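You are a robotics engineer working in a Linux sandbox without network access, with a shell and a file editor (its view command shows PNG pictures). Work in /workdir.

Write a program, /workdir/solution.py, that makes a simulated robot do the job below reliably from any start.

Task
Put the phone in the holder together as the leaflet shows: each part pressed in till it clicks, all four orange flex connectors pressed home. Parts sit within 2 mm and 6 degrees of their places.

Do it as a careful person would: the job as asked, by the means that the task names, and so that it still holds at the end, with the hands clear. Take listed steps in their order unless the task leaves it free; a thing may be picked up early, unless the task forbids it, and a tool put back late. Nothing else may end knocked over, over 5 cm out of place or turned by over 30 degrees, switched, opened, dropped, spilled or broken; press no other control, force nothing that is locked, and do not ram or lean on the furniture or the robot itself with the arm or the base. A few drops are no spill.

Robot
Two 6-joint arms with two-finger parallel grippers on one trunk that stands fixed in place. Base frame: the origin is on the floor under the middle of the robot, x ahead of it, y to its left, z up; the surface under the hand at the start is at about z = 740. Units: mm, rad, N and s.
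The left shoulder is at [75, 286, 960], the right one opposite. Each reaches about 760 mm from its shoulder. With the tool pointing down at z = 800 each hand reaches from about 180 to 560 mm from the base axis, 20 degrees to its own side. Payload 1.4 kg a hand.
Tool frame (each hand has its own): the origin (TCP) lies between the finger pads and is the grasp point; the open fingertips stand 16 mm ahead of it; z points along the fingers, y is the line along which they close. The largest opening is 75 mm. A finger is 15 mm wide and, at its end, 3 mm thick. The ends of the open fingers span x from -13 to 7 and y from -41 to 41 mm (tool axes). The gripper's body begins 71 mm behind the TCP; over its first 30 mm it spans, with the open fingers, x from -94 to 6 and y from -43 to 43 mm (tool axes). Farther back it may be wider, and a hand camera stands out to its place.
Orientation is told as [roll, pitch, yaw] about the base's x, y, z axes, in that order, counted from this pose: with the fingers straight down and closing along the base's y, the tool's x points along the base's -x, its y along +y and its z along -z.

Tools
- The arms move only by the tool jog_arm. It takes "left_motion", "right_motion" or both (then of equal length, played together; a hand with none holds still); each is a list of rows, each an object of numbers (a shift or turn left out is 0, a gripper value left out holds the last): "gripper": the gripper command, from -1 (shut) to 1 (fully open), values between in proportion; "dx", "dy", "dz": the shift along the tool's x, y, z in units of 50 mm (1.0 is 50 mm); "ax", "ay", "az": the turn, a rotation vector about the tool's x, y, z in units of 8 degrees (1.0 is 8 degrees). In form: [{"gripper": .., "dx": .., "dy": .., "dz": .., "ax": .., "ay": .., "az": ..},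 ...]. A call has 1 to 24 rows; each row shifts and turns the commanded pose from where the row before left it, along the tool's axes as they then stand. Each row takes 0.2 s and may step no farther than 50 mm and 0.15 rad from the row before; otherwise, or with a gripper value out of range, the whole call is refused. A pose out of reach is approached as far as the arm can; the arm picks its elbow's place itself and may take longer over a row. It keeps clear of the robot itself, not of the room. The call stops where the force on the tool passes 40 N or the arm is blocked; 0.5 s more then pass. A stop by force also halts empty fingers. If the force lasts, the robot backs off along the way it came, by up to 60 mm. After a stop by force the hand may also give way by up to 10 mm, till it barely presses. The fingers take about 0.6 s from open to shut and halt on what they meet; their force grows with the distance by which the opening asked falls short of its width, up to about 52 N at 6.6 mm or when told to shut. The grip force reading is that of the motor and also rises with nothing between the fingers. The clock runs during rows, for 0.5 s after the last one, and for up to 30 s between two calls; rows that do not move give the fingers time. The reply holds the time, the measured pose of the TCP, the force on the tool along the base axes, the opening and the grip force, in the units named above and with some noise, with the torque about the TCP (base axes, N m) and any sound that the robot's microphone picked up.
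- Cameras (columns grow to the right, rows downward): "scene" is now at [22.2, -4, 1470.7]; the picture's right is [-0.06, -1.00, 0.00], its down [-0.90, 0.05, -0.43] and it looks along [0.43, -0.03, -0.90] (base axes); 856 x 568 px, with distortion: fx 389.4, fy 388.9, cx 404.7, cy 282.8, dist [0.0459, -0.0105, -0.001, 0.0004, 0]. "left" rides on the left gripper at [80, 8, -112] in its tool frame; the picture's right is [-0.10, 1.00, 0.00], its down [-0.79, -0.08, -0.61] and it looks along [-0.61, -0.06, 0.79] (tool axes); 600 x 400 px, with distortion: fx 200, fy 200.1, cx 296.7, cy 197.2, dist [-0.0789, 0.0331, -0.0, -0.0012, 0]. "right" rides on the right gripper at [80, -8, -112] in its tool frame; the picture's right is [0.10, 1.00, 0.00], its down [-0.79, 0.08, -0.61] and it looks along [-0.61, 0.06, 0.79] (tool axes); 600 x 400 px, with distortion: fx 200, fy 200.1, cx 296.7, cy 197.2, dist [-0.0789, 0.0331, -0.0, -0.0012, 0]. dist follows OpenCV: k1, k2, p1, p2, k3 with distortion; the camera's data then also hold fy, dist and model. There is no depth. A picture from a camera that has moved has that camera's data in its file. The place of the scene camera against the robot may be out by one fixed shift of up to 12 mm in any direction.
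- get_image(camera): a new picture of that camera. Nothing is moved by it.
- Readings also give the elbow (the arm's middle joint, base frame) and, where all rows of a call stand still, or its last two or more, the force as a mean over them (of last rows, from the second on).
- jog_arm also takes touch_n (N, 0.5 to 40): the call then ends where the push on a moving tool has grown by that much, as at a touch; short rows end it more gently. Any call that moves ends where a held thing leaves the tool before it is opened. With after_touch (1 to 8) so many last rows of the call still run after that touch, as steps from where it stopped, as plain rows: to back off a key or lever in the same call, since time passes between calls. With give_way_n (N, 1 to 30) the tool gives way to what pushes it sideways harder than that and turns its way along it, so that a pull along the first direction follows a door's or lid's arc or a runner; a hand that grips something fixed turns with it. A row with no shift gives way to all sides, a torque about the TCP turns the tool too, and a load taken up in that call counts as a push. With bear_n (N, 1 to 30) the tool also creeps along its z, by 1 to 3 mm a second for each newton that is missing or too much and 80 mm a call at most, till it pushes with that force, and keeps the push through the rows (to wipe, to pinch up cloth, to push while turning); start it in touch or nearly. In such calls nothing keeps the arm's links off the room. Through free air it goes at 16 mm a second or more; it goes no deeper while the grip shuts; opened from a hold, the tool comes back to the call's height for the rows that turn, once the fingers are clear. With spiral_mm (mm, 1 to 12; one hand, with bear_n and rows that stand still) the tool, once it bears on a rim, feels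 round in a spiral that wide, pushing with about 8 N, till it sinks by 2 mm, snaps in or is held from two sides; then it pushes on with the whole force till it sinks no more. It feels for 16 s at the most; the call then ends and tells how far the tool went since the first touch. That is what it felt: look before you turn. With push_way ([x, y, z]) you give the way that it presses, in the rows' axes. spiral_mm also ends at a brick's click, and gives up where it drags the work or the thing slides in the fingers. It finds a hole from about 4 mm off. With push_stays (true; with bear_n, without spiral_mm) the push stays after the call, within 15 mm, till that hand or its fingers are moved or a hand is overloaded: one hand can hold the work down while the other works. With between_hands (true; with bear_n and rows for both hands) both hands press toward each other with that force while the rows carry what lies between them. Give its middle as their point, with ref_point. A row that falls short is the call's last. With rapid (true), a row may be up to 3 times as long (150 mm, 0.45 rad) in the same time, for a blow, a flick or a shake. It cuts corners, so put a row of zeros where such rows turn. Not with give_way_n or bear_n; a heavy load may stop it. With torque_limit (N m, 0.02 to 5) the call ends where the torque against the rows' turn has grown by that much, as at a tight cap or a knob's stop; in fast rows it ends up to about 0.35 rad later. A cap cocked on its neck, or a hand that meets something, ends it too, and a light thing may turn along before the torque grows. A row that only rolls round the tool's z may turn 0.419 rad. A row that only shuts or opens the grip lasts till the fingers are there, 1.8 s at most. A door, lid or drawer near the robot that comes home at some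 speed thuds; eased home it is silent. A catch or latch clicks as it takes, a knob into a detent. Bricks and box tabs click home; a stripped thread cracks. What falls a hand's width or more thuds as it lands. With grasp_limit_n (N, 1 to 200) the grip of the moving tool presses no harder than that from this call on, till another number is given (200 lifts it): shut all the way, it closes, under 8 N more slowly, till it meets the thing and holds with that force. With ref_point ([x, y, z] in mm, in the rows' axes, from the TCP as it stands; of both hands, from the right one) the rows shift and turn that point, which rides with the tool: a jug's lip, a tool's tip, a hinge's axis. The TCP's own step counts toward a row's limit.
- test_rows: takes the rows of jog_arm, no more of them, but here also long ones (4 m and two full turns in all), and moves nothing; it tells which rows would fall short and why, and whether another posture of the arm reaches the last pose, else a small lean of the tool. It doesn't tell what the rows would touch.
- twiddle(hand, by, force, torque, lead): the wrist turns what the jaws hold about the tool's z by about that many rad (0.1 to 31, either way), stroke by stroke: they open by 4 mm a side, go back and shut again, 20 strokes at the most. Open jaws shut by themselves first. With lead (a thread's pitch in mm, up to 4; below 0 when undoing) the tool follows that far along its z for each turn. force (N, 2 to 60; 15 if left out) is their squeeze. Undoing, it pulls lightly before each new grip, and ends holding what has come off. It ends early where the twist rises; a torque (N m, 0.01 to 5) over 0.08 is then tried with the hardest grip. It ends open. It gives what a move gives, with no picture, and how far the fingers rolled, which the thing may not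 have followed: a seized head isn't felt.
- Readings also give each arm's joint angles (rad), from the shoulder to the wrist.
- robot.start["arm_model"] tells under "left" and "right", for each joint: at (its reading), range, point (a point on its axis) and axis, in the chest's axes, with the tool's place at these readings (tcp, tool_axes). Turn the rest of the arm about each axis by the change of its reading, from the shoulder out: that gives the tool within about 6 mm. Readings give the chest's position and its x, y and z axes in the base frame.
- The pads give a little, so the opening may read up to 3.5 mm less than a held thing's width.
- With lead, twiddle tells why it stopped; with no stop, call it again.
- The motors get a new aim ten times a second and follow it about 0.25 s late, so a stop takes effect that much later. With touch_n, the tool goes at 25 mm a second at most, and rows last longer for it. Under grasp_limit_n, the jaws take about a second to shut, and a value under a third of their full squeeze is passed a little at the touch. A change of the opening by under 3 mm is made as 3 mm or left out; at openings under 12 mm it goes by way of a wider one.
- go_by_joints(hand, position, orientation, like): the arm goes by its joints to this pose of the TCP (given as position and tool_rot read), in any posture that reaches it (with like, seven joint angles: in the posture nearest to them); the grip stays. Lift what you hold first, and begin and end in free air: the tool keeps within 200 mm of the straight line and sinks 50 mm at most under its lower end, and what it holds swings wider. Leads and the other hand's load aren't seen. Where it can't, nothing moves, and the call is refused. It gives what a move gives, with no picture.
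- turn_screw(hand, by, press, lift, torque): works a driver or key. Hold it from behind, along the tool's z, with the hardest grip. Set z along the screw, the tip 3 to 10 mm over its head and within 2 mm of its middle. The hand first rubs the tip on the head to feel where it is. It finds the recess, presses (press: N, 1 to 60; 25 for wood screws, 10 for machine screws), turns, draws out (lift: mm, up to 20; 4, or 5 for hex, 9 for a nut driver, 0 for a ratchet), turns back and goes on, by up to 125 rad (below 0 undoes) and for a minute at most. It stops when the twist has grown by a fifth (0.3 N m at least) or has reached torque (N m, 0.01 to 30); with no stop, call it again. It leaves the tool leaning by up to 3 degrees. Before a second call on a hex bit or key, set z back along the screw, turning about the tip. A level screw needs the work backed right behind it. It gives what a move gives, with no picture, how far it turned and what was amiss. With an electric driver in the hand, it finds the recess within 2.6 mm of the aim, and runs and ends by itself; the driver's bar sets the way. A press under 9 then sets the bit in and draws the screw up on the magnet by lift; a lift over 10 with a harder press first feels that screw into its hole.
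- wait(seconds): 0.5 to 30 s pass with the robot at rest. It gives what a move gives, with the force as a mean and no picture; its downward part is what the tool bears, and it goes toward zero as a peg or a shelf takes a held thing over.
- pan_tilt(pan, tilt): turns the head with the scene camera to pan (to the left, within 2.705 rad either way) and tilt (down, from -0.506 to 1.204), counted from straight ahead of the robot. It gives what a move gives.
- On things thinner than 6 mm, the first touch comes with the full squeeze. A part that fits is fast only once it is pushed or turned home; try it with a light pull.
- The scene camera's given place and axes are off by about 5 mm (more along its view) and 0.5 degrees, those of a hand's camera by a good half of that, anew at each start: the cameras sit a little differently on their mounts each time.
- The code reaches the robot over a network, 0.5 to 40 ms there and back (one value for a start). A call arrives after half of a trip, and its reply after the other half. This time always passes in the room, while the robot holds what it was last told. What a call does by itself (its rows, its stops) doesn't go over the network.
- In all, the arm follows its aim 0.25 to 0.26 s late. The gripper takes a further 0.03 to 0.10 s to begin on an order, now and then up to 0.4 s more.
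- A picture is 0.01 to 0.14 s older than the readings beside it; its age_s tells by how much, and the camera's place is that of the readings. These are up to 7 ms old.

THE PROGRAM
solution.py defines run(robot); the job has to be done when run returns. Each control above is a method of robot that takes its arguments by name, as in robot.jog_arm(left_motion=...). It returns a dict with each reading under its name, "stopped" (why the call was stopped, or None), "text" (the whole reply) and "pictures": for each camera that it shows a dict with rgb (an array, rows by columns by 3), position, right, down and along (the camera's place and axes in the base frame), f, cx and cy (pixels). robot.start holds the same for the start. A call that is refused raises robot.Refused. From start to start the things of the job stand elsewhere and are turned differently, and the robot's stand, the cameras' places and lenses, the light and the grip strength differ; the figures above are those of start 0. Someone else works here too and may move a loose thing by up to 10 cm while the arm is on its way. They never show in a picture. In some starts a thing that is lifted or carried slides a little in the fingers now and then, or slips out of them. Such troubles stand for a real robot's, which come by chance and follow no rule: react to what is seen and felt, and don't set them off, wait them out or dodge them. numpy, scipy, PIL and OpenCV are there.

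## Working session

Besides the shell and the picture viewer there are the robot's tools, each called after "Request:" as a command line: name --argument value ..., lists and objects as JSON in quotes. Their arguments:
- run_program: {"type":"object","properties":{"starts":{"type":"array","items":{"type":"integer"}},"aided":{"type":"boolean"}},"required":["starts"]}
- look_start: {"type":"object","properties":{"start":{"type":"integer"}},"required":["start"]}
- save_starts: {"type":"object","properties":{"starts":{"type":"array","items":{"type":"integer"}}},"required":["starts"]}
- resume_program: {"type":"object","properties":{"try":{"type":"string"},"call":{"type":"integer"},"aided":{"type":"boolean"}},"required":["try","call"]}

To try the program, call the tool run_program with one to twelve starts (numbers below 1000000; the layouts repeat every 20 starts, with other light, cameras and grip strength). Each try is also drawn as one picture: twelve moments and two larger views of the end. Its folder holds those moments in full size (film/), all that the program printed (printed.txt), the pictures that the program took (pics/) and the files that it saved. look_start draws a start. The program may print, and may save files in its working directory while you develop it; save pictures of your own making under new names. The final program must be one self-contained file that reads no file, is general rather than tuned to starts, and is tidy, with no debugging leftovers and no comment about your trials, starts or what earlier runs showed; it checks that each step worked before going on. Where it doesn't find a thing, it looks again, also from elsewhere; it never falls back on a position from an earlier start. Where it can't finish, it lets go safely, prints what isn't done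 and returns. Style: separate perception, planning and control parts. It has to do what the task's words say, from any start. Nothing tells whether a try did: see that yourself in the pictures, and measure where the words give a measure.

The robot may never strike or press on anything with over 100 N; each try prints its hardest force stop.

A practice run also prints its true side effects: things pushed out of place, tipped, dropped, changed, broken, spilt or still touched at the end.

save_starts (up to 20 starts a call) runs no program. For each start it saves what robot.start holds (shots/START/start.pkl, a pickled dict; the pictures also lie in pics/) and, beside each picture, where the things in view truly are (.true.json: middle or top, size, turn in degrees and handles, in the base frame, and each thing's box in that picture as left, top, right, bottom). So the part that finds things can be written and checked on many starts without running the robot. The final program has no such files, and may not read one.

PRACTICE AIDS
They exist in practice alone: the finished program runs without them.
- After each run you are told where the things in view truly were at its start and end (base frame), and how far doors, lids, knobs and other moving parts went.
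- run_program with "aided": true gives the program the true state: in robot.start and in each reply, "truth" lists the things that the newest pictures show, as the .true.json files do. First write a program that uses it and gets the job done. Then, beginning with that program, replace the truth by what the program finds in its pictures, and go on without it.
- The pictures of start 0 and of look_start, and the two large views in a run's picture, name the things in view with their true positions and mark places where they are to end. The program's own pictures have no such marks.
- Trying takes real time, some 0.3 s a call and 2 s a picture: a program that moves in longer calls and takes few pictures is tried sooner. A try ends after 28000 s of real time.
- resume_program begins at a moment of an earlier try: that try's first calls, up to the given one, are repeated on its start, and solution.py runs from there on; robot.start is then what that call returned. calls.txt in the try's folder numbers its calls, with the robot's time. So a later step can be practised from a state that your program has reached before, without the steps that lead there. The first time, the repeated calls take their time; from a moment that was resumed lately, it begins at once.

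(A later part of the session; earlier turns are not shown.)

```bash
cd /workdir; cat src/h_job.py
```

```text
# ---------------------------------------------------------------------------
# Control: the job
# ---------------------------------------------------------------------------

HOVER, CARRY = 14.0, 44.0       # the fingertips' height over what is looked at, and when crossing over
GRIP_FORCE, DRAG_FORCE = 15.0, 10.0
PLAY, FLEX = 1.0, 0.35          # how far the readings move while the fingertips stay: at once, and per newton
PRESS_FORCES = (12, 19, 25, 29, 31, 33)
SWAYS = [(1, 0), (-1, 0), (0, 1), (0, -1), (0, 0)]


class Job:
    def __init__(self, robot):
        self.robot, self.world, self.sounds = robot, World(), []
        self.arms = [Arm(robot, side, self.sounds) for side in ("left", "right")]
        self.active = self.arms[0]

    # -- getting about --------------------------------------------------------

    def park(self, arm):
        """Take a hand up and back to its own side."""
        rest = arm.calibration.to_workplace @ tool_pose((240, 340 * arm.sign, TABLE + 190))
        arm.move(raised(arm.tool, max(0.0, 80 - tip_of(arm.tool)[2])), rest, rest=0)

    def use(self, arm):
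        if self.active is not arm:
            self.park(self.active)
        self.active = arm

    def go(self, arm, goal, **options):
        """Approach a pose from wherever the hand is, crossing over at carrying height."""
        self.use(arm)
        here, via = arm.tool, []
        twist = twist_between(here, goal)
        if np.linalg.norm(twist[:2]) > 12 or np.linalg.norm(twist[3:]) > 0.25:
            start, end = (raised(p, max(0.0, CARRY - tip_of(p)[2])) for p in (here, raised(goal, RUN_UP_LENGTH)))
            via = [start, start, end, end]
            if tip_of(start)[2] > CARRY + 40:
                via.insert(-2, raised(end, 40))
        return arm.approach(goal, via, **options)

    def look(self, arm, held=(), view=None):
        """Take a picture with a hand's camera and find where that camera is."""
        view = view or snapshot(arm)
        locate_camera(arm, self.world, view, held)
        even_out(view, self.world.bodies())
        return view

    def look_at(self, spot, close=False, loose=()):
        """Look at a spot; loose lists point sets round what cannot tell where the camera is."""
        arm, tool = viewpoint(self.arms, np.asarray(spot, float), self.active, close)
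        self.go(arm, tool, opening=75)
        return self.look(arm, [apply(inverse(arm.tool), points) for points in loose])

    # -- getting to know the place and the hands ---------------------------------

    def get_bearings(self):
        for arm in self.arms:
            self.park(arm)
        for pan, tilt in ((None, None), (0.0, 1.1), (0.4, 1.0), (-0.4, 1.0), (0.0, 0.85)):
            if pan is not None:
                self.robot.pan_tilt(pan=pan, tilt=tilt)
            workplace = find_workplace(self.world, self.robot.get_image(camera="scene")["pictures"]["scene"])
            if workplace is not None:
                break
        else:
            raise Trouble("the holder and the mats are not to be seen")
        for arm in self.arms:
            arm.calibration = Calibration(arm.kinematics, workplace)
        for arm in self.arms[::-1]:
            self.calibrate(arm)

    def calibrate(self, arm):
        """Find a hand's camera on the hand, the hand in the workplace, and its fingertips' height."""
        self.use(arm)
        arm.move(nearest_reachable(arm, [(-70 - 20 * k, (60 + 25 * k) * arm.sign) for k in range(5)], 120),
                 rest=2, opening=75)
        view = snapshot(arm)
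        fit_mount(arm, [view], [])
        self.look(arm, view=view)
        bare = [(x, y * arm.sign) for x, y in ((-100, 85), (-125, 95), (-88, 100))]
        arm.approach(nearest_reachable(arm, [(-135, 75 * arm.sign)], 55))
        views = [self.look(arm)]
        arm.grip(16)
        arm.play([{}])
        views.append(self.look(arm))
        fit_mount(arm, views, self.world.bodies())
        arm.grip(0, grasp_limit_n=GRIP_FORCE)
        touch = raised(nearest_reachable(arm, bare, -5), 5)
        arm.approach(raised(touch, 20))
        self.look(arm)
        arm.approach(raised(touch, 3))
        arm.push_on(8)
        self.look(arm)
        height = apply(arm.tool, [(NEAR_EDGE, 0, TIP), (FAR_EDGE, 0, TIP)])[:, 2].min()
        sight = (0, 0, TIP) - arm.mount[:3, 3]
        remount(arm, shifted(arm.mount, -sight * height / sight[2]))
        arm.leave()

    # -- finding parts ---------------------------------------------------------------

    def search(self, part):
        """Look for a part: where it was lost, on its own mat, round the holder, on the other mat."""
        side = math.copysign(1, part.post[1, 3])
        rounds = [([(x, 225 * side) for x in (-80, -20, 40)], mat_region(side)),
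                  ([(-110, 0), (-15, 45), (-15, -45), (45, 0)], (-185, 100, -125, 125)),
                  ([(x, -225 * side) for x in (-80, -20, 40)], mat_region(-side)),
                  ([(x, y * side) for x in (-130, 30) for y in (160, 300)], mat_region(side))]
        if part.last_seen is not None:
            x, y = part.last_seen
            near = (max(x - 70, -185), min(x + 70, 100), y - 70, y + 70)
            rounds.insert(0, ([(x, y), (x - 35, y + 25), (x - 35, y - 25)], near))
        for spots, region in rounds:
            survey(self.world, part, [self.look_at((*spot, 0)) for spot in spots], region)
            if part.pose is not None:
                return
        part.misses.clear()
        raise Trouble(f"the {part.name} is not to be found")

    # -- moving parts ------------------------------------------------------------------

    def transfer(self, part):
        """Take a part to its seat, or to a place from which it can be gripped better."""
        try:
            plan, relief = self.hover_over(part)
            start, hold = part.pose, self.pick_up(plan.arm, part, plan.grasp)
        except Trouble:
            if part.pose is not None:
                part.lose(None if len(part.misses) == 2 else part.pose[:2, 3])
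            raise
        arm, width = plan.arm, plan.grasp.width
        part.lose(start[:2, 3])
        try:
            self.put_down(arm, part, hold, width, plan.target, relief)
        except Trouble:
            part.lose(tip_of(arm.tool))
            if arm.holds(width):
                self.put_down(arm, part, hold, width, start, relief)
            raise

    def hover_over(self, part):
        """Plan a transfer, and see from just over the part that the plan still holds."""
        for _ in range(4):
            plan, relief = plan_transfer(self.world, self.arms, part, self.active)
            arm, grasp, planned = plan.arm, plan.grasp, part.pose
            self.go(arm, raised(planned @ inverse(grasp.hold), HOVER), opening=max(grasp.opening, 26))
            view = self.look(arm)
            confirm(self.world, part, view)
            keep_track(self.world, view, part)
            if part.pose is None:
                raise Trouble(f"the {part.name} is no longer where it was")
            relief = Relief(self.world.bodies(part))
            fingers = apply(part.pose @ inverse(grasp.hold), finger_points(grasp.width, grasp.opening))
            if (np.linalg.norm(twist_between(planned, part.pose) * (1, 1, 1, 20, 20, 20)) < 4
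                    and relief.rise_needed(fingers) < 0.7):
                break
        return plan, relief

    def pick_up(self, arm, part, grasp):
        """Grip a part; returns its pose in the tool frame."""
        tool = part.pose @ inverse(grasp.hold)
        part.grips.append(tool)
        part.misses.append(tool)
        error = arm.approach(raised(tool, 1.5), tolerance=1.3, opening=grasp.opening)
        arm.push_on(max(0.5, 1.9 + error[2]))
        hold = pose((inverse(arm.tool) @ part.pose)[:3, 3] * (1, 0, 1), grasp.hold[:3, :3])
        arm.grip(0, grasp_limit_n=GRIP_FORCE)
        arm.leave()
        if not arm.holds(grasp.width):
            arm.grip(grasp.opening)
            raise Trouble(f"the fingers missed the {part.name}")
        part.misses.clear()
        return hold

    def put_down(self, arm, part, hold, width, target, relief):
        """Carry the held part to target, let it go, and see where it has come to lie."""
        release = release_pose(target, hold, width, relief)[0]
        self.go(arm, raised(release, 6), stride=30)
        view = self.look(arm, held=[apply(hold, part.box * 1.05)])
        hold = in_hand(self.world, part, arm.tool, hold, view)
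        release = release_pose(target, hold, width, relief)[0]
        arm.approach(release, tolerance=0.65)
        if not arm.holds(width):
            raise Trouble(f"the {part.name} slipped out")
        let_go = arm.tool @ hold
        arm.grip(release_opening(release, width, relief))
        arm.leave()
        arm.approach(raised(release, HOVER))
        if width < 26:
            arm.grip(30)
        self.observe(arm, part, pose((*let_go[:2, 3], target[2, 3]), target[:3, :3]))

    def observe(self, arm, part, *expected):
        """See where a part lies that the hand has just left; its place is unknown if it is not there."""
        part.pose = expected[0]
        view = self.look(arm)
        part.pose, part.views = best_fit(self.world, part, expected, view), [view]
        if part.pose[2, 3] > PLATE and rides_on_stop(frame_shifts(self.world, view)) and self.seat_frame():
            return part.lose(expected[0][:2, 3])
        doubtful = evidence(self.world, part, part.pose, [view])[1] < CONVINCING
        if doubtful or part.over_seat and off_seat(part) > 0.6 and part.size[:2].max() < 16:
            part.views.append(self.look_at(part.pose[:3, 3], close=True))
            part.pose = fit_part(self.world, part, part.pose, part.views)
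        if max(evidence(self.world, part, part.pose, [view])[1] for view in part.views) < PRESENT:
            part.lose(expected[0][:2, 3])

    def seat_frame(self):
        """Push the phone's frame back wherever it rides on a stop of the holder; returns whether it did."""
        pushes = np.zeros(len(BY_STOPS))
        for _ in range(12):
            shifts = frame_shifts(self.world, self.look_at((0, 0, FLOOR), loose=[frame_rim(4.0)]))
            if not rides_on_stop(shifts):
                return pushes.any()
            stop = np.argmax((shifts * (UP + 2 * OUTWARD)).sum(1) - 1.5 * pushes)
            pushes[stop] += 1
            arm, start, end = plan_push(self.arms, stop, shifts[stop], Relief([self.world.fixed]), self.active)
            try:
                self.use(arm)
                arm.grip(0)
                self.go(arm, start, tolerance=1.2)
                arm.move(end, stride=4)
                arm.move(start, stride=8)
            except Trouble:
                self.back_off()
        raise Trouble("the phone's frame does not lie in its holder")

    # -- pressing ------------------------------------------------------------------------

    def press(self, arm, gap, sway=0.0):
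        """Press down ever harder till something clicks; at last a share of the force goes to all sides."""
        arm.touch_down(gap)
        for force in PRESS_FORCES:
            if not arm.latched and arm.force[2] < PRESS_FORCES[-1] - 3:
                arm.bear(-force * UP)
        if sway and not arm.latched:
            arm.bear(*[24 * np.array([sway * x, sway * y, -1]) for x, y in SWAYS for _ in range(2)])
        arm.leave()

    def put_fingers_over(self, part):
        """Bring a shut hand to just over the middle of a part; returns the arm and its pose in touch."""
        top = apply(part.pose, (0, 0, part.size[2] if part.flank > 1.5 else part.flank + 1.2))
        arm, tool = plan_press(self.arms, top, Relief(self.world.bodies(part)), self.active,
                               lean_cost=6.0 if part.small else 3.5, failed=part.presses)
        self.use(arm)
        arm.grip(0)
        if arm.opening > 3:
            arm.grip(75)
            part.lose(tip_of(arm.tool))
            raise Trouble(f"the {part.name} was left hanging in the fingers")
        if np.linalg.norm(twist_between(arm.tool, tool) * (1, 1, 0, 100, 100, 100)) > 35:
            self.go(arm, raised(tool, HOVER))
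            self.look(arm)
        error = self.go(arm, raised(tool, 2), tolerance=0.8 if part.small else 1.3)
        return arm, tool, 2 + error[2]

    def lift_off(self, arm, tool, part, *expected):
        """Take the fingers off a part and, unless it has clicked home, see where it lies."""
        arm.approach(raised(tool, HOVER))
        if not arm.latched:
            arm.grip(40)
            self.observe(arm, part, *expected)

    def press_home(self, part):
        arm, tool, gap = self.put_fingers_over(part)
        part.presses.append(tool)
        self.press(arm, gap, 0.2)
        self.lift_off(arm, tool, part, part.pose)

    def drag(self, part):
        """Slide a part towards its seat under the shut fingers."""
        way = (part.seat - part.pose)[:3, 3] * (1, 1, 0)
        arm, tool, gap = self.put_fingers_over(part)
        arm.touch_down(gap)
        arm.bear(-DRAG_FORCE * UP)
        start = tip_of(arm.tool)
        for pull in np.arange(0.1, 1.0, 0.04) * DRAG_FORCE:
            arm.bear(pull * unit(way) - DRAG_FORCE * UP)
            moved = (tip_of(arm.tool) - start) @ unit(way) - PLAY - pull * FLEX
            if moved > np.linalg.norm(way) or arm.force[2] < 0 or arm.latched:
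                break
        arm.bear(-DRAG_FORCE * UP)
        arm.move(raised(arm.tool, RUN_UP_LENGTH))
        self.lift_off(arm, tool, part, *[shifted(part.pose, share * way) for share in (1, 0.5, 0)])

    def fit_in(self, part):
        """Bring a part to its seat and press it home, starting over from wherever it gets to."""
        failure, transfers, presses, drags = None, 0, 0, 0
        self.sounds.clear()
        for _ in range(30):
            try:
                if part.pose is None:
                    self.search(part)
                elif presses < (1 if self.sounds else 3) and off_seat(part) < 1 + 0.2 * max(0, transfers - 2):
                    presses += 1
                    self.press_home(part)
                elif drags + (part.flank > 1.5) < transfers and can_be_dragged(part):
                    drags, presses = drags + 1, 0
                    self.drag(part)
                else:
                    transfers, presses = transfers + 1, 0
                    self.transfer(part)
            except Trouble as trouble:
                failure = trouble
                self.back_off()
            if self.active.latched:
                part.settle_in()
                return
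        raise failure or Trouble(f"the {part.name} does not click home")

    def back_off(self):
        """Let go of whatever is held and lift the hand."""
        arm = self.active
        with contextlib.suppress(Trouble):
            if arm.opening > 1:
                arm.grip(arm.opening + 4)
        for _ in range(6):
            with contextlib.suppress(Trouble):
                arm.move(raised(arm.tool, max(3.0, CARRY - tip_of(arm.tool)[2])), stride=10)
                arm.resume()
                if tip_of(arm.tool)[2] > CARRY - 6:
                    return

    def plug_in(self, flap):
        """Sweep an open connector down from behind with the shut fingers, and press it home."""
        self.sounds.clear()
        for _ in range(4):
            along, relief = flap.hinge[:3, 1], Relief([self.world.fixed])
            arm, tool = plan_press(self.arms, apply(flap.hinge, (0, PLUG_AT, 0)), relief, self.active, (0.0,))
            behind = shifted(tool, 5 * UP - along * (PLUG_AT + 12))
            try:
                self.use(arm)
                arm.grip(0)
                self.go(arm, raised(behind, HOVER))
                self.look(arm)
                arm.approach(behind, tolerance=1.3)
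                arm.move(shifted(tool, 5 * UP + along * 4.5), stride=6)
                arm.approach(raised(tool, 3), tolerance=1.1)
                self.press(arm, 4.0)
                arm.approach(raised(tool, HOVER))
                arm.grip(40)
                flap.angle = flap_angle(self.world, flap, self.look(arm))
            except Trouble:
                self.back_off()
            flap.done = flap.angle < 0.4
            if flap.done:
                return
        raise Trouble(f"the {flap.name} does not stay down")

    def assemble(self):
        self.get_bearings()
        for name in ORDER:
            if name in self.world.parts:
                self.fit_in(self.world.parts[name])
            else:
                self.plug_in(self.world.connectors[name])
        self.seat_frame()


def run(robot):
    job = Job(robot)
    try:
        job.assemble()
    except (Trouble, robot.Refused) as trouble:
        things = {**job.world.parts, **job.world.connectors}
        left = [name for name in ORDER if not things[name].done] or ["seating the frame"]
        print(f"Stopped: {trouble}. Not done: {', '.join(left)}.")
    with contextlib.suppress(Trouble, robot.Refused):
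        job.back_off()
        job.park(job.active)
```

```bash
cd /workdir; cat src/a_head.py src/a_model.py src/a_place.py src/f_find.py
```

```text
import contextlib
import functools
import itertools
import math
import re
from collections import namedtuple

import cv2
import numpy as np
from scipy import fft, optimize
from scipy.spatial.transform import Rotation

# ---------------------------------------------------------------------------
# What the things look like (mm).  The workplace frame has its origin on the
# table under the middle of the phone; x points away from the robot, y left.
# ---------------------------------------------------------------------------

PALETTE = dict(
    sheet=(85, 130, 172), line=(103, 149, 191), mat=(83, 156, 147), post=(92, 171, 161), plate=(162, 163, 168),
    yellow=(230, 185, 65), navy=(68, 79, 102), dark=(57, 57, 59), floor=(183, 180, 180), pale=(162, 162, 182),
    grey=(73, 73, 76), lilac=(179, 141, 219), orange=(205, 115, 40), tan=(175, 155, 122), white=(218, 208, 206),
    steel=(162, 158, 154), metal=(205, 204, 202), black=(33, 34, 35), lens=(36, 36, 40), red=(199, 78, 72),
    blue=(72, 106, 178), pcb=(57, 97, 74), ivory=(240, 232, 200), olive=(175, 155, 100), gold=(205, 170, 87),
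    tin=(228, 227, 227), copper=(224, 140, 92), brass=(196, 167, 80), spot=(130, 118, 98), print=(150, 152, 155),
    faint=(82, 84, 88), label=(205, 206, 210), coal=(78, 80, 83), ash=(112, 115, 120), tape=(160, 128, 72),
    finger=(42, 44, 44), pad=(66, 70, 68))
SHINY = {"metal", "tin", "copper", "brass"}     # these look dull or bright with the angle of view
SIDE_SHADE = dict(plate=0.7, mat=0.55, dark=0.6, steel=0.5, navy=0.5)     # else 0.36


def block(colour, x, y, length, width, z0, z1, radius=0, wall=0):
    """A slab given by its middle and its size."""
    return colour, x - length / 2, x + length / 2, y - width / 2, y + width / 2, z0, z1, radius, wall


def disc(colour, x, y, diameter, z0, z1):
    return block(colour, x, y, diameter, diameter, z0, z1, diameter)


def corners(x, y):
    return [(x, y), (-x, y), (-x, -y), (x, -y)]


def shield(colour, length, width):
    return [block(colour, 0, 0, length, width, 0, 2)] + [
        block("spot", x, y, 1, 1, 2, 2) for x, y in corners(length / 2 - 2, width / 2 - 2)]


def board(colour, length, width, x, y):
    return [block(colour, 0, 0, length, width, 0, BOARD)] + [
        disc(shade, *corner, size, BOARD, BOARD)
        for corner in corners(x, y) for shade, size in (("ivory", 3.6), ("lens", 1.8))]


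def plate(length, width, radius):
    """Corners of a plate whose two corners on the +y side (radius < 0: -y side) are round."""
    size, angles = abs(radius), np.linspace(0, math.pi / 2, 5)
    arc = np.c_[length / 2 - size + size * np.cos(angles), width / 2 - size + size * np.sin(angles)]
    rim = np.r_[arc, arc[::-1] * (-1, 1), [(-length / 2, -width / 2), (length / 2, -width / 2)]]
    return rim * np.sign(radius)


def fence(x, y, length, width):
    return block("steel", x, y, length + 1.9, width + 1.9, BOARD, BOARD + 1.2, 0, 0.5)


def socket(x, y, length):
    return [block("gold", x, y, length, 2.8, BOARD, BOARD + 1.1),
            block("lens", x, y, length, 0.9, BOARD + 1.1, BOARD + 1.1)]


MAT, POST, FLOOR, BOARD = 3.0, 9.9, 16.9, 1.2
SHAPES = {
    "light sensor": [block("red", 0, 0, 9, 6, 0, 3), disc("lens", 2, 0, 2.2, 3, 3),
                     disc("lens", -2, 0, 2.2, 3, 3)],
    "selfie camera": [block("dark", 0, 0, 6, 6, 0, 2.6), disc("metal", 0, 0, 5.3, 2.6, 3.3),
                      disc("lens", 0, 0, 3, 3.3, 3.3)],
    "earpiece": [block("metal", 0, 0, 13, 6, 0, 3.1), block("grey", 0, 0, 9.2, 3.1, 3.1, 3.1)],
    "logic board": board("pcb", 58, 37, 26.4, 15.9) + [
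        fence(21.7, 7.05, 10, 16), fence(0.5, 6, 20, 18), fence(-20.3, 9.9, 12, 12),
        fence(-21.7, -8.45, 8, 8),
        block("gold", -20.3, 9.9, 9.6, 9.6, BOARD, BOARD), block("gold", -21.7, -8.45, 6.7, 6.7, BOARD, BOARD),
        block("dark", 21.5, 9.25, 6.7, 7.8, BOARD, 1.8), block("dark", 20.6, 2.1, 3.5, 3.3, BOARD, 1.8),
        block("dark", 0.5, 8.5, 13.7, 8.8, BOARD, 1.8), block("dark", -1.4, 0.45, 7.6, 3.5, BOARD, 1.8),
        *socket(22, -13.05, 7.6), *socket(4.6, -13.05, 15.6), *socket(-10.1, -13.05, 5.6)],
    "tin shield": shield("tin", 10, 16),
    "copper shield": shield("copper", 20, 18),
    "wide-angle camera": [block("blue", 0, 0, 8, 8, 0, 3.3), disc("dark", 0, 0, 6.4, 3.3, 4.1),
                          disc("lens", 0, 0, 4.4, 4.1, 4.1)],
    "main camera": [block("metal", 0, 0, 12, 12, 0, 3.6), disc("dark", 0, 0, 9.4, 3.6, 4.3),
                    disc("lens", 0, 0, 6, 4.3, 4.3)],
    "port board": board("blue", 26, 27, 10, 11) + [
        fence(0, 0.15, 15, 9), block("dark", 0, 1.5, 10.6, 4.5, BOARD, 1.6),
        block("dark", -1.5, -2.7, 5.7, 2, BOARD, 1.6), *socket(0, 9.1, 9.7),
        block("metal", 0, -10.05, 8.2, 6.6, BOARD, 3.6)],
    "brass shield": shield("brass", 15, 9),
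    "vibration motor": [disc("metal", 0, 0, 10, 0, 3), disc("grey", 0, 0, 7.2, 3, 3)],
    "earphone jack": [block("ivory", 0, 0, 6, 12, 0, 4)] + [
        block("olive", 0, y, 4.6, 1.1, 4, 4) for y in (-3.4, 0, 3.4)],
    "loudspeaker": [block("dark", 0, 0, 15, 23, 0, 3.6), block("metal", 0, 0, 10.2, 14.6, 3.6, 3.6),
                    block("grey", 0, 0, 5.8, 10, 3.6, 3.6)],
    "pouch battery": [block("dark", 0, 0, 58, 76, 0, 5), block("yellow", 0, 36, 55, 4, 5, 5),
                      block("print", 20, 16.75, 5, 31.5, 5, 5), block("faint", 10, 7.75, 3.5, 49.5, 5, 5),
                      block("print", -1.25, 9.25, 6.5, 46.5, 5, 5), block("faint", -18, 14.25, 15, 36.5, 5, 5),
                      block("label", -18.5, -22.75, 12, 22.5, 5, 5)],
    "speaker cover": [("coal", plate(74, 34, -10), 0, 1), block("ash", 8.5, 3.9, 30, 18.6, 1, 1),
                      block("tape", 31.8, 1.75, 3, 21.1, 1, 1), block("tape", -8.85, -13.3, 30.3, 3, 1, 1)],
    "camera cover": [("coal", plate(74, 52, 10).clip((x0, y0), (x1, y1)), 0, 1) for x0, x1, y0, y1 in (
        (-13, 37, -26, 26), (-37, -27, -26, 26), (-27, -13, 12, 26), (-27, -13, -26, -18.5))] + [
        block("ash", 9.3, -4.05, 30.2, 35.5, 1, 1), block("tape", 32.65, -2, 3.3, 38, 1, 1),
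        block("tape", -6.5, 21.8, 31, 3, 1, 1)]}

# The leaflet's order.  For each part: what it sits on, its seat there (x, y, z), and in how
# many turns about its upright axis it looks and fits the same.
STEPS = [
    ("light sensor", None, (-19, 75.75, FLOOR), 2), ("selfie camera", None, (0, 75.75, FLOOR), 4),
    ("earpiece", None, (20.1, 75.75, FLOOR), 2), ("logic board", None, (0, 51.4, FLOOR), 1),
    ("tin shield", "logic board", (21.7, 7.05, BOARD), 2), ("copper shield", "logic board", (0.5, 6, BOARD), 2),
    ("wide-angle camera", "logic board", (-21.7, -8.45, BOARD), 4),
    ("main camera", "logic board", (-20.3, 9.9, BOARD), 4), ("port board", None, (0, -65.9, FLOOR), 1),
    ("brass shield", "port board", (0, 0.15, BOARD), 2), ("vibration motor", None, (27.35, -58.3, FLOOR), 4),
    ("earphone jack", None, (21.57, -72.25, FLOOR), 2), ("loudspeaker", None, (-24.5, -64.6, FLOOR), 2),
    ("pouch battery", None, (0, -8.5, FLOOR), 1), ("speaker cover", None, (0, -65, 21), 1),
    ("camera cover", None, (0, 56.7, 21), 1)]

ROUND = {"vibration motor"}
FAINT = {"selfie camera"}       # its corners do not show against the dark frame

# Flex connectors: what they hang on, their hinge there (x, y, z, turn), width and open angle.
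CONNECTORS = [("display connector", None, (4.4, 30.7, 19.5, 0), 16, 2.09),
              ("fingerprint connector", None, (-10.1, 30.7, 19.5, 0), 6, 2.09),
              ("port connector", None, (-0.2, -48.8, 20.2, math.pi), 10, 2.09),
              ("battery connector", "pouch battery", (21.5, 38.5, 3, 0), 8, 1.66)]
FLAP_LENGTH, PLUG_AT = 10.6, 7.5

ORDER = [name for name, *_ in STEPS[:13] + CONNECTORS[:3] + STEPS[13:14] + CONNECTORS[3:] + STEPS[14:]]

# A finger from its tip up, in tool axes: x and z of its near and far edge, then how far its
# inner face and the outer side of its near and far edge stand off the opening.
FINGER = np.array([(6, 16.1, -4.5, 16, 0.1, 2.6, 2.6), (5.8, -9.6, -18.9, 1.8, 0.3, 7.7, 6),
                   (5.7, -27.4, -37.7, -20, 1.5, 15, 11), (5.3, -48.5, -60, -40, 2.8, 24.2, 16)])
SHUT_OVERLAP = 2.25

# The holder with the phone's frame in it, and the two mats.
PLATE, FRAME_TOP, FRAME_HALF = 13.6, 19.7, np.array([36.75, 81.85])
BY_STOPS = np.array([(x, y, FLOOR + 0.6) for x, y in corners(36.75, 28) + corners(22, 81.85)])
OUTWARD = np.trunc(BY_STOPS / (*FRAME_HALF, math.inf))      # the frame's wall beside the stops; the way it faces
HOLDER = [
    block("plate", 0, 0, 111, 203.2, MAT, PLATE),
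    *(block("yellow", x, y, 7.4, 13.2, PLATE, 18.2) for x, y in corners(41.05, 58)),
    *(block("yellow", 0, y, 27.5, 7.3, PLATE, 18.2) for y in (86, -86)),
    block("navy", 0, 0, *2 * FRAME_HALF, PLATE, FRAME_TOP, 9.45, 1.3),
    block("dark", 0, 0, 71.2, 161.4, FLOOR, FLOOR, 8.5),
    *((colour, *extent, FLOOR, FLOOR) for colour, *extent in (
        ("floor", -30.1, 30.1, -50.8, 71), ("pale", -12.1, 11.9, 46.4, 66.2), ("grey", -27.3, -15.5, 55.4, 67.2),
        ("dark", 17.4, 27.1, -43.2, 24.9), ("dark", -27.2, -19.6, -43.2, 24.9),
        ("lilac", 15.4, 25.1, -14.2, -8.2), ("lilac", 15.4, 25.1, -40.3, -34.4), ("lilac", -27.3, -17.6, -14.2, -8.2),
        ("orange", [(12.3, 30.1), (-3.3, 30.1), (-3.3, -20.1), (4.7, -20.1), (12.3, -8)]),
        ("orange", [(4.7, -14.8), (-3.3, -14.8), (-4.8, -22.1), (-4.8, -47.4), (4.7, -47.4)]),
        ("orange", -13.1, -7.4, 12.2, 30.1), ("white", 0.9, 11.2, 3.7, 14))),
    *(block("steel", x, 11.4, 0.7, 117, FLOOR, 18.7) for x in (30.35, -30.35)),
    block("steel", 0, 70.9, 59.5, 0.4, FLOOR, 18.7), block("steel", 0, 31.05, 59.5, 2.5, FLOOR, 19.3),
    block("steel", 0, -49.15, 59.5, 2.6, FLOOR, 18.7), block("steel", 33.3, 5.3, 0.6, 112, FLOOR, 17.3),
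    *(block("steel", *extent, FLOOR, 18.2, radius, 0.47) for *extent, radius in (
        (20, 75.75, 14.9, 8.7, 0), (0, 75.75, 8.4, 8.7, 0), (-19.05, 75.75, 11, 8.7, 0),
        (27.35, -58.3, 12, 12.4, 6), (21.5, -72.2, 8.6, 14, 0), (-24.55, -64.4, 17.1, 25.4, 0))),
    *(block("black", x, -66.5, 1.1, 28.1, FLOOR, 17.3) for x in (14, -14))]
MATS = [block("mat", -20.2, y, 249.1, 199, 0, MAT) for y in (224.9, -224.9)]
GRID = ([block("line", 50 * k - 10.3, 0, 0.8, 900, 0, 0) for k in range(-4, 4)]
        + [block("line", -40, 50 * k - 10.3, 400, 0.8, 0, 0) for k in range(-8, 10)])
WORKPLACE = (-190, 115, -385, 385)

# The mats have a post for each part, 0.7 times its size: x, y and turn in degrees.
POSTS = {
    "light sensor": (-115, 275, 5), "selfie camera": (-115, 155, 8), "earpiece": (-115, 215, -6),
    "logic board": (45, 170, -4), "tin shield": (-62, 225, -7), "copper shield": (-62, 160, 6),
    "wide-angle camera": (-12, 225, -5), "main camera": (-62, 290, 9.5), "camera cover": (52, 280, 3),
    "port board": (-112, -163, 5), "brass shield": (-112, -230, -7), "vibration motor": (-112, -287, 0),
    "earphone jack": (-55, -240, 8), "loudspeaker": (-55, -167, -6), "pouch battery": (42, -183, 3),
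    "speaker cover": (42, -287, -4)}

TABLE = 740.0                                   # the table's height in the robot's base frame
LEVER = np.array([1, 1, 1, 150, 150, 150])      # weighs a twist's turn against its shift
# ---------------------------------------------------------------------------
# Perception: finding the workplace and the parts
# ---------------------------------------------------------------------------

SHADE = 0.3             # how much it counts where a picture is only darker than its drawing
CONVINCING = 0.45       # the share of a difference that a part must explain to leave no doubt
FOUND = 0.35            # the same for a part to be found at a new place
PRESENT = 0.25          # the same for a part where it is expected
LEANING = 0.06          # a part tilted by more than this does not lie level
LARGE = 40              # parts whose length and width add up to more are not mistaken for others
RIDE_UP = 0.7           # shutting fingers lift a part a little
UNDERLAY = Body(Mesh([block("mat", 0, 0, 200, 200, -1, -1)]), pose())

Sighting = namedtuple("Sighting", "gain part view point yaws")
Claim = namedtuple("Claim", "gain share part pose")


def from_above(bodies, marked, half, scale, yaw=0.0):
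    """Top view of bodies turned by yaw: x along its rows and y along its columns, scale mm a pixel."""
    lens = Lens(5000 / scale, half[::-1], (2 * half[1] + 1, 2 * half[0] + 1), 0)
    camera = flat_pose(0, 0, 5000, -yaw) @ pose(axes=np.array([[0, 1, 0], [1, 0, 0], [0, 0, -1.0]]))
    return draw(lens, camera, (0, 0, *lens.size), bodies, marked)


def flattened(view, layers, region, scale, height):
    """Layers of a view as they lie on a level plane, and the points of that plane."""
    x0, x1, y0, y1 = region
    points = np.dstack(np.meshgrid(np.arange(x0, x1, scale), np.arange(y0, y1, scale), [height], indexing="ij"))
    pixels = np.float32(view.pixels(points).clip(-9, 9999))
    sigma = 0.4 * scale * view.lens.f / (view.camera[2, 3] - height)
    return [cv2.remap(smooth(layer, sigma), pixels, None, cv2.INTER_LINEAR) for layer in layers], points


def find_workplace(world, picture):
    """The workplace frame in the robot's base frame, from a scene picture; None if it is not seen."""
    view, scale = View(*straighten(picture), camera_of(picture)), 4.0
    (image,), points = flattened(view, [view.image], (-50, 1000, -800, 800), scale, TABLE + MAT)

    def match(yaw):
        template = tones(from_above([world.fixed], [], (40, 86), scale, yaw)[..., :3])
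        _, score, _, (column, row) = cv2.minMaxLoc(cv2.matchTemplate(tones(image), template, cv2.TM_CCOEFF_NORMED))
        return score, yaw, points[row + 40, column + 86]

    rough = max(map(match, np.radians(np.arange(-40, 41, 4))), key=lambda found: found[0])[1]
    score, yaw, point = max(map(match, rough + np.radians(np.arange(-2, 2.1, 0.5))), key=lambda found: found[0])
    return flat_pose(*point[:2], TABLE, yaw) if score > 0.4 else None


def even_out(view, bodies):
    """Give the view a copy of its picture without shade and colour cast, and its usable pixels."""
    usable = view.clear_of_fingers(2) * view.over(*WORKPLACE)
    drawing = smooth(draw(view.lens, view.camera, view.whole, bodies, overlay=view.fingers)[..., :3], view.lens.blur)
    ratio = np.log((np.maximum(smooth(view.image, 0.8), 0) + 4) / (drawing + 4))
    hue = ratio - ratio.mean(2, keepdims=True)
    hue -= np.median(hue[usable > 0], 0) if usable.any() else 0
    plain = cv2.erode(usable * np.exp(-(hue ** 2).sum(2) / 0.03), np.ones((3, 3), np.uint8))[..., None]
    sums = sum(share * smooth(np.dstack([ratio * plain, plain]), span) for span, share in ((7, 1), (25, 0.1)))
    light = np.exp(sums[..., :3] / (sums[..., 3:] + 1e-9))
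    view.even, view.usable = tones(view.image / light), usable


def mismatch(seen, drawn, shade=1.0):
    """Squared difference of two pictures; with shade below 1 it counts less where seen is darker."""
    difference = seen - drawn
    darker = np.minimum(difference.mean(2), 0)
    return (difference ** 2).sum(2) - 3 * (1 - shade) * darker ** 2


def top_views(part, scale, blur):
    """A part seen from above in all its turns: for each, the turn, its tones and its cover."""
    radius, period = np.linalg.norm(part.size[:2]) / 2, 2 * math.pi / part.turns
    half, body = math.ceil(radius / scale) + 1, Body(Mesh(SHAPES[part.name], 0.85), pose())
    count = 1 if part.round else math.ceil(period / min(0.4, 2 * scale / radius))
    for yaw in np.linspace(0, period, count, endpoint=False):
        top = smooth(from_above([UNDERLAY], [body], (half, half), scale, yaw), blur)
        yield yaw, tones(top[..., :3]), top[..., 3] / 255


def peaks(scores, radius, most):
    """The highest scores of a map that lie a radius apart, each with its cell."""
    for _ in range(most):
        _, score, _, (column, row) = cv2.minMaxLoc(scores)
        if score > 1000:
            yield score, (row, column)
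        cv2.circle(scores, (column, row), radius, 0, -1)


def strangeness(view, bodies, region, scale):
    """A view laid flat on a region: its tones, how they differ from the bodies', their weight, the points."""
    strange = mismatch(view.even, view.drawn(view.whole, bodies)[0], SHADE)
    (image, change, weight), points = flattened(view, [view.even, strange, view.usable], region, scale, 9.0)
    return image, change, weight * (np.linalg.norm(points - view.camera[:3, 3], axis=2) < 330) * scale ** 2, points


def likenesses(view, bodies, part, region, most):
    """The places of a region where a view shows something most like the part lying level."""
    scale = max(0.9, np.linalg.norm(part.size[:2]) / 26)
    image, change, weight, points = strangeness(view, bodies, region, scale)
    yaws, tops, covers = zip(*top_views(part, scale, 0.4 + 0.9 * view.lens.blur / scale))
    plain, half = tops[0][0, 0], len(tops[0]) // 2
    change = np.minimum(change, 1.3 * mismatch(tops[0], plain).max())
    layers = np.dstack([2 * (image - plain), change - mismatch(image, plain), -np.ones_like(weight)])
    shape = [fft.next_fast_len(count + 2 * half, True) for count in weight.shape]
    spectra, gains = fft.rfft2(np.moveaxis(layers, 2, 0) * weight, shape), []
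    for top, cover in zip(tops, covers):
        kernels = np.moveaxis(np.dstack([top - plain, np.ones_like(cover), mismatch(top, plain)]), 2, 0) * cover
        gain = fft.irfft2((spectra * fft.rfft2(kernels[:, ::-1, ::-1], shape)).sum(0), shape)
        gains.append(gain[half:half + weight.shape[0], half:half + weight.shape[1]])
    turns = np.argmax(gains, 0)
    return [Sighting(gain, part, view, points[cell], [yaws[turns[cell]]])
            for gain, cell in peaks(np.max(gains, 0), half, most)]


def oddities(view, bodies, part, region, most):
    """The places of a region where a view shows anything unknown of about the part's size."""
    _, change, weight, points = strangeness(view, bodies, region, 1.0)
    size, period = np.linalg.norm(part.size[:2]), 2 * math.pi / part.turns
    yaws = [0.0] if part.round else np.arange(0, period - 0.1, math.pi / 6)
    return [Sighting(gain, part, view, points[cell], yaws)
            for gain, cell in peaks(smooth(np.minimum(change, 5000) * weight, size / 4) * 10, round(size), most)]


def evidence(world, part, at, views):
    """How much a part at this pose explains in the views: the gain, and its share of all there is."""
    others, before, after = world.bodies(part), 0.0, 0.0
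    darkest = -20 if part.small else -20 - 40 * tilt_of(at)     # a leaning part may face away from the light
    for view in views:
        window = view.window(apply(at, part.box), 4)
        if window:
            seen, usable = crop(view.even, window), crop(view.usable, window)
            drawn, cover = view.drawn(window, others, world.bodies_of(part, at))
            near = usable * (smooth(cover, 1.5) > 0.05)
            dulling = view.drawn(window, others, world.bodies_of(part, at, dull=True))[0] - drawn
            for change, low, high in ((dulling, -0.6, 1.1), (np.dstack([cover] * 3), darkest, 30)):
                weighed = change * usable[..., None]
                drawn += change * np.clip(((seen - drawn) * weighed).sum() / ((change * weighed).sum() + 3), low, high)
            before += (near * mismatch(seen, view.drawn(window, others)[0], SHADE)).sum()
            after += (near * mismatch(seen, drawn, 1 - (1 - SHADE) * (1 - cover))).sum()
    return before - after, (before - after) / (before + 10000)


def resting(relief, part, at):
    """The pose in which a part comes to rest when it is let down from this one."""
    level, points = flat_pose(*at[:2, 3], 0, yaw_of(at)), apply(at, part.underside)
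    heights = relief.under(points)
    if np.ptp(heights) < 0.1:
        return raised(level, heights.max())
    arms = np.c_[np.ones(len(points)), points[:, :2] - level[:2, 3]]
    height, along, across = optimize.linprog([1, 0, 0], -arms, -heights, bounds=[(0, None), (-1, 1), (-1, 1)]).x
    return nudged(level, np.r_[0, 0, height, unit((across, -along, 0)) * math.atan(math.hypot(along, across))])


def can_rest(relief, part, at):
    """Whether the part would stay at this pose or at one very near it."""
    rests = (resting(relief, part, shifted(at, (x, y, 0))) for x, y in [(0, 0)] + corners(0.7, 0.7))
    return any(abs(rest[2, 3] - at[2, 3]) < 1.2 and rest[:3, 2] @ at[:3, 2] > 0.97 for rest in rests)


def ways_to_lie(relief, part, eye, point, yaw):
    """The poses, level or leaning, in which a part may lie whose top is seen at point from eye."""
    def seen_at(height):
        spot = eye + (point - eye) * (height + part.flank - eye[2]) / (point[2] - eye[2])
        return flat_pose(*spot[:2], height, yaw)

    ways = {}
    for height in np.arange(0.0, 27.0):
        rest = resting(relief, part, seen_at(height))
        leaning = tilt_of(rest) > LEANING
        miss = abs(rest[2, 3] - height)
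        if miss < 2.5:
            key = "leaning" if leaning else round(rest[2, 3] / 2.5)
            ways[key] = min(ways.get(key, (9,)), (miss, height, rest if leaning else seen_at(rest[2, 3])))
    for height in (MAT, POST):
        if (np.abs(relief.under(apply(seen_at(height), part.underside)) - height) < 0.1).mean() > 0.4:
            ways.setdefault(round(height / 2.5), (0, height, seen_at(height)))
    return [way[2] for way in ways.values()]


def refined(world, part, relief, at, views):
    """A part's pose fitted to the views in its own plane; if it leans, that follows its supports."""
    at = fit_part(world, part, at, views, FLAT, (2, 2, 0.2))
    if tilt_of(at) > LEANING and part.size[:2].min() > 12:
        return fit_part(world, part, at, views, np.eye(6), (2, 2, 1.5, 0.12, 0.12, 0.2))
    for _ in range(2 * (tilt_of(at) > LEANING)):
        rest = resting(relief, part, at)
        if tilt_of(rest) > LEANING:
            at = fit_part(world, part, rest, views, FLAT, (2, 2, 0.2), (0.0,))
    return at


def settle(world, part, relief, views, eye, point, yaws):
    """The pose that explains the views best for a part seen at point, with its evidence."""
    best = Claim(0.0, 0.0, part, None)
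    for way in (way for yaw in yaws for way in ways_to_lie(relief, part, eye, point, yaw)):
        at = refined(world, part, relief, way, views)
        gain, share = evidence(world, part, at, views)
        gain *= 1 if can_rest(relief, part, at) else 0.85
        if gain > best.gain:
            best = Claim(gain, share, part, at)
    return best


def claims(world, sightings, views):
    """The poses that the views bear out, among those that the sightings suggest."""
    relief, tried = Relief(world.bodies()) if sightings else None, []
    for sighting in sorted(sightings, key=lambda sighting: -sighting.gain):
        gain, part, view, point, yaws = sighting
        near = [s for s in tried if np.linalg.norm(s.point - point) < max(7, s.part.size[:2].min() / 2)]
        if sum(s.part is part for s in near) < 2 and all(gain > 0.25 * s.gain for s in near):
            tried.append(sighting)
            claim = settle(world, part, relief, views, view.camera[:3, 3], point, yaws)
            if claim.share > FOUND and not part.ruled_out(claim.pose):
                yield claim


def clash(one, other):
    """Whether two claims cannot both be true."""
    return one.part is other.part or any(
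        (np.abs(apply(inverse(a.pose) @ b.pose, (0, 0, 0)))[:2] < a.part.size[:2] / 2 + 2).all()
        for a, b in ((one, other), (other, one)))


def best_together(options):
    """The claims that can all be true and together explain the most."""
    if not options:
        return []
    pairs = np.eye(len(options))
    rules = [pairs[i] + pairs[k] for i, k in itertools.combinations(range(len(options)), 2)
             if clash(options[i], options[k])]
    chosen = optimize.milp([-claim.gain for claim in options], integrality=1, bounds=(0, 1),
                           constraints=(np.array([*pairs, *rules]), 0, 1)).x
    return [claim for claim, share in zip(options, chosen) if share > 0.5]


def find_parts(world, parts, views, region, thorough=True):
    """Look for these parts in the views: the large ones, the small ones, then whatever is left over."""
    for limit, spot in ((LARGE, likenesses), (0, likenesses), (0, oddities))[:2 + thorough]:
        missing = [part for part in parts if part.pose is None and part.size[:2].sum() > limit]
        most, bodies = min(len(missing) + 1, 6 if spot is likenesses else 3), world.bodies()
        sightings = [s for part in missing for view in views for s in spot(view, bodies, part, region, most)]
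        for claim in best_together(list(claims(world, sightings, views))):
            claim.part.pose, claim.part.views = claim.pose, list(views)


def survey(world, part, views, region):
    """Look for a part in a region; on a mat, for all that belong there, whatever was known of them."""
    wanted = [other for other in world.parts.values() if not other.done
              and (other is part or region == mat_region(math.copysign(1, other.post[1, 3])))]
    known = {other: other.pose for other in wanted
             if other.pose is not None and evidence(world, other, other.pose, views)[1] >= 0}
    for other in wanted:
        other.surveyed = True
        if other not in known or other.size[:2].sum() <= LARGE:
            other.pose = None
    find_parts(world, wanted, views, region)
    for other, at in known.items():
        rivals = [Claim(0, 0, rival, rival.pose) for rival in wanted if rival.pose is not None]
        if not any(clash(Claim(0, 0, other, at), rival) for rival in rivals):
            other.pose = at


def confirm(world, part, view):
    """Find a part anew in a close view, near where it is thought to be; else its place is unknown.

    A part that a search has found a second time at the same place is taken to be there.
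    """
    top, relief = apply(part.pose, (0, 0, part.flank)), Relief(world.bodies(part))
    views = part.views[-3:] + [view]
    eye, yaws = view.camera[:3, 3], [yaw_of(part.pose)]
    at = None if part.over_seat else settle(world, part, relief, views, eye, top, yaws).pose
    at = fit_part(world, part, part.pose if at is None else at, [view], FLAT, (1.0, 1.0, 0.03), (0.0,))
    if evidence(world, part, at, [view])[1] >= PRESENT:
        part.pose, part.views = at, views
    elif not any(np.linalg.norm(top[:2] - spot) < 4 for spot in part.doubted):
        part.doubted.append(top[:2])
        part.lose(at[:2, 3] if part.over_seat else None)


def best_fit(world, part, guesses, view):
    """The pose that explains a view best, among those fitted from each of the guesses on."""
    fits = [fit_part(world, part, guess, [view]) for guess in guesses]
    return max(fits, key=lambda at: evidence(world, part, at, [view])[0])


def in_hand(world, part, tool, hold, view):
    """A held part's pose in the tool frame, as a view shows it between the fingers."""
    across = hold[1, :3] * (1, 1, 0)
    basis = np.array([np.r_[np.cross(across, UP), 0, 0, 0], np.r_[UP, 0, 0, 0], np.r_[0, 0, 0, across]])
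    at = fit_part(world, part, raised(tool @ hold, RIDE_UP), [view], basis, (0.45, 0.5, 0.06))
    return pose((inverse(tool) @ at)[:3, 3], hold[:3, :3])


def keep_track(world, view, target):
    """Forget the loose parts that a view shows to be gone, and look in it for those not known."""
    loose = [part for part in world.parts.values() if not part.done]
    for part in loose:
        if part is not target and part.pose is not None and in_plain_sight(view, part):
            if evidence(world, part, part.pose, [view])[1] < 0:
                part.lose()
    side = math.copysign(1, view.camera[1, 3])
    find_parts(world, [part for part in loose if part.pose is None and part.surveyed], [view], mat_region(side), False)


def in_plain_sight(view, part):
    columns, rows = np.int32(view.pixels(apply(part.pose, part.box))).T
    inside = ((columns >= 0) & (columns < view.lens.size[0]) & (rows >= 0) & (rows < view.lens.size[1])).all()
    near = np.linalg.norm(part.pose[:3, 3] - view.camera[:3, 3]) < 240
    return inside and near and view.usable[rows, columns].all()


def mat_region(side):
    return (-185, 100, 108, 375) if side > 0 else (-185, 100, -375, -108)


def flap_angle(world, flap, view):
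    """How far a connector stands open in a view."""
    sweep = [(x, y, z) for x in (-flap.width / 2, flap.width / 2) for y in (-7, FLAP_LENGTH) for z in (0, FLAP_LENGTH)]
    window = view.window(apply(flap.hinge, sweep), 4)

    def misfit(angle):
        flap.angle = angle
        drawn = view.drawn(window, world.bodies())[0]
        return (compare(view.seen(window), drawn, crop(view.valid, window), 6)[0] ** 2).sum()
    return min(np.arange(0, 2.3, 0.15), key=misfit)


def frame_rim(margin):
    rim = outline(*(np.repeat(FRAME_HALF + margin, 2) * (-1, 1, -1, 1)), 9.5)
    return np.c_[rim, np.full(len(rim), FRAME_TOP)]


def frame_shifts(world, view):
    """How far the phone's frame lies off its place by each stop of the holder.

    The view is matched to the phone alone, and then to all but the phone.
    """
    cameras = []
    for inside, margin in ((1, 0.0), (0, 4.0)):
        mask = np.full_like(view.valid, 1 - inside)
        cv2.fillConvexPoly(mask, np.int32(view.pixels(frame_rim(margin)).clip(-9999, 9999)), inside)
        piece = View(view.lens, view.image, view.valid * mask, view.camera, view.fingers)
        track(piece, world.bodies(), np.diag((15 / LEVER) ** 2), (4, 2, 1))
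        cameras.append(piece.camera)
    return apply(cameras[1] @ inverse(cameras[0]), BY_STOPS) - BY_STOPS


def rides_on_stop(shifts):
    return shifts[:, 2].max() > 3.0
```

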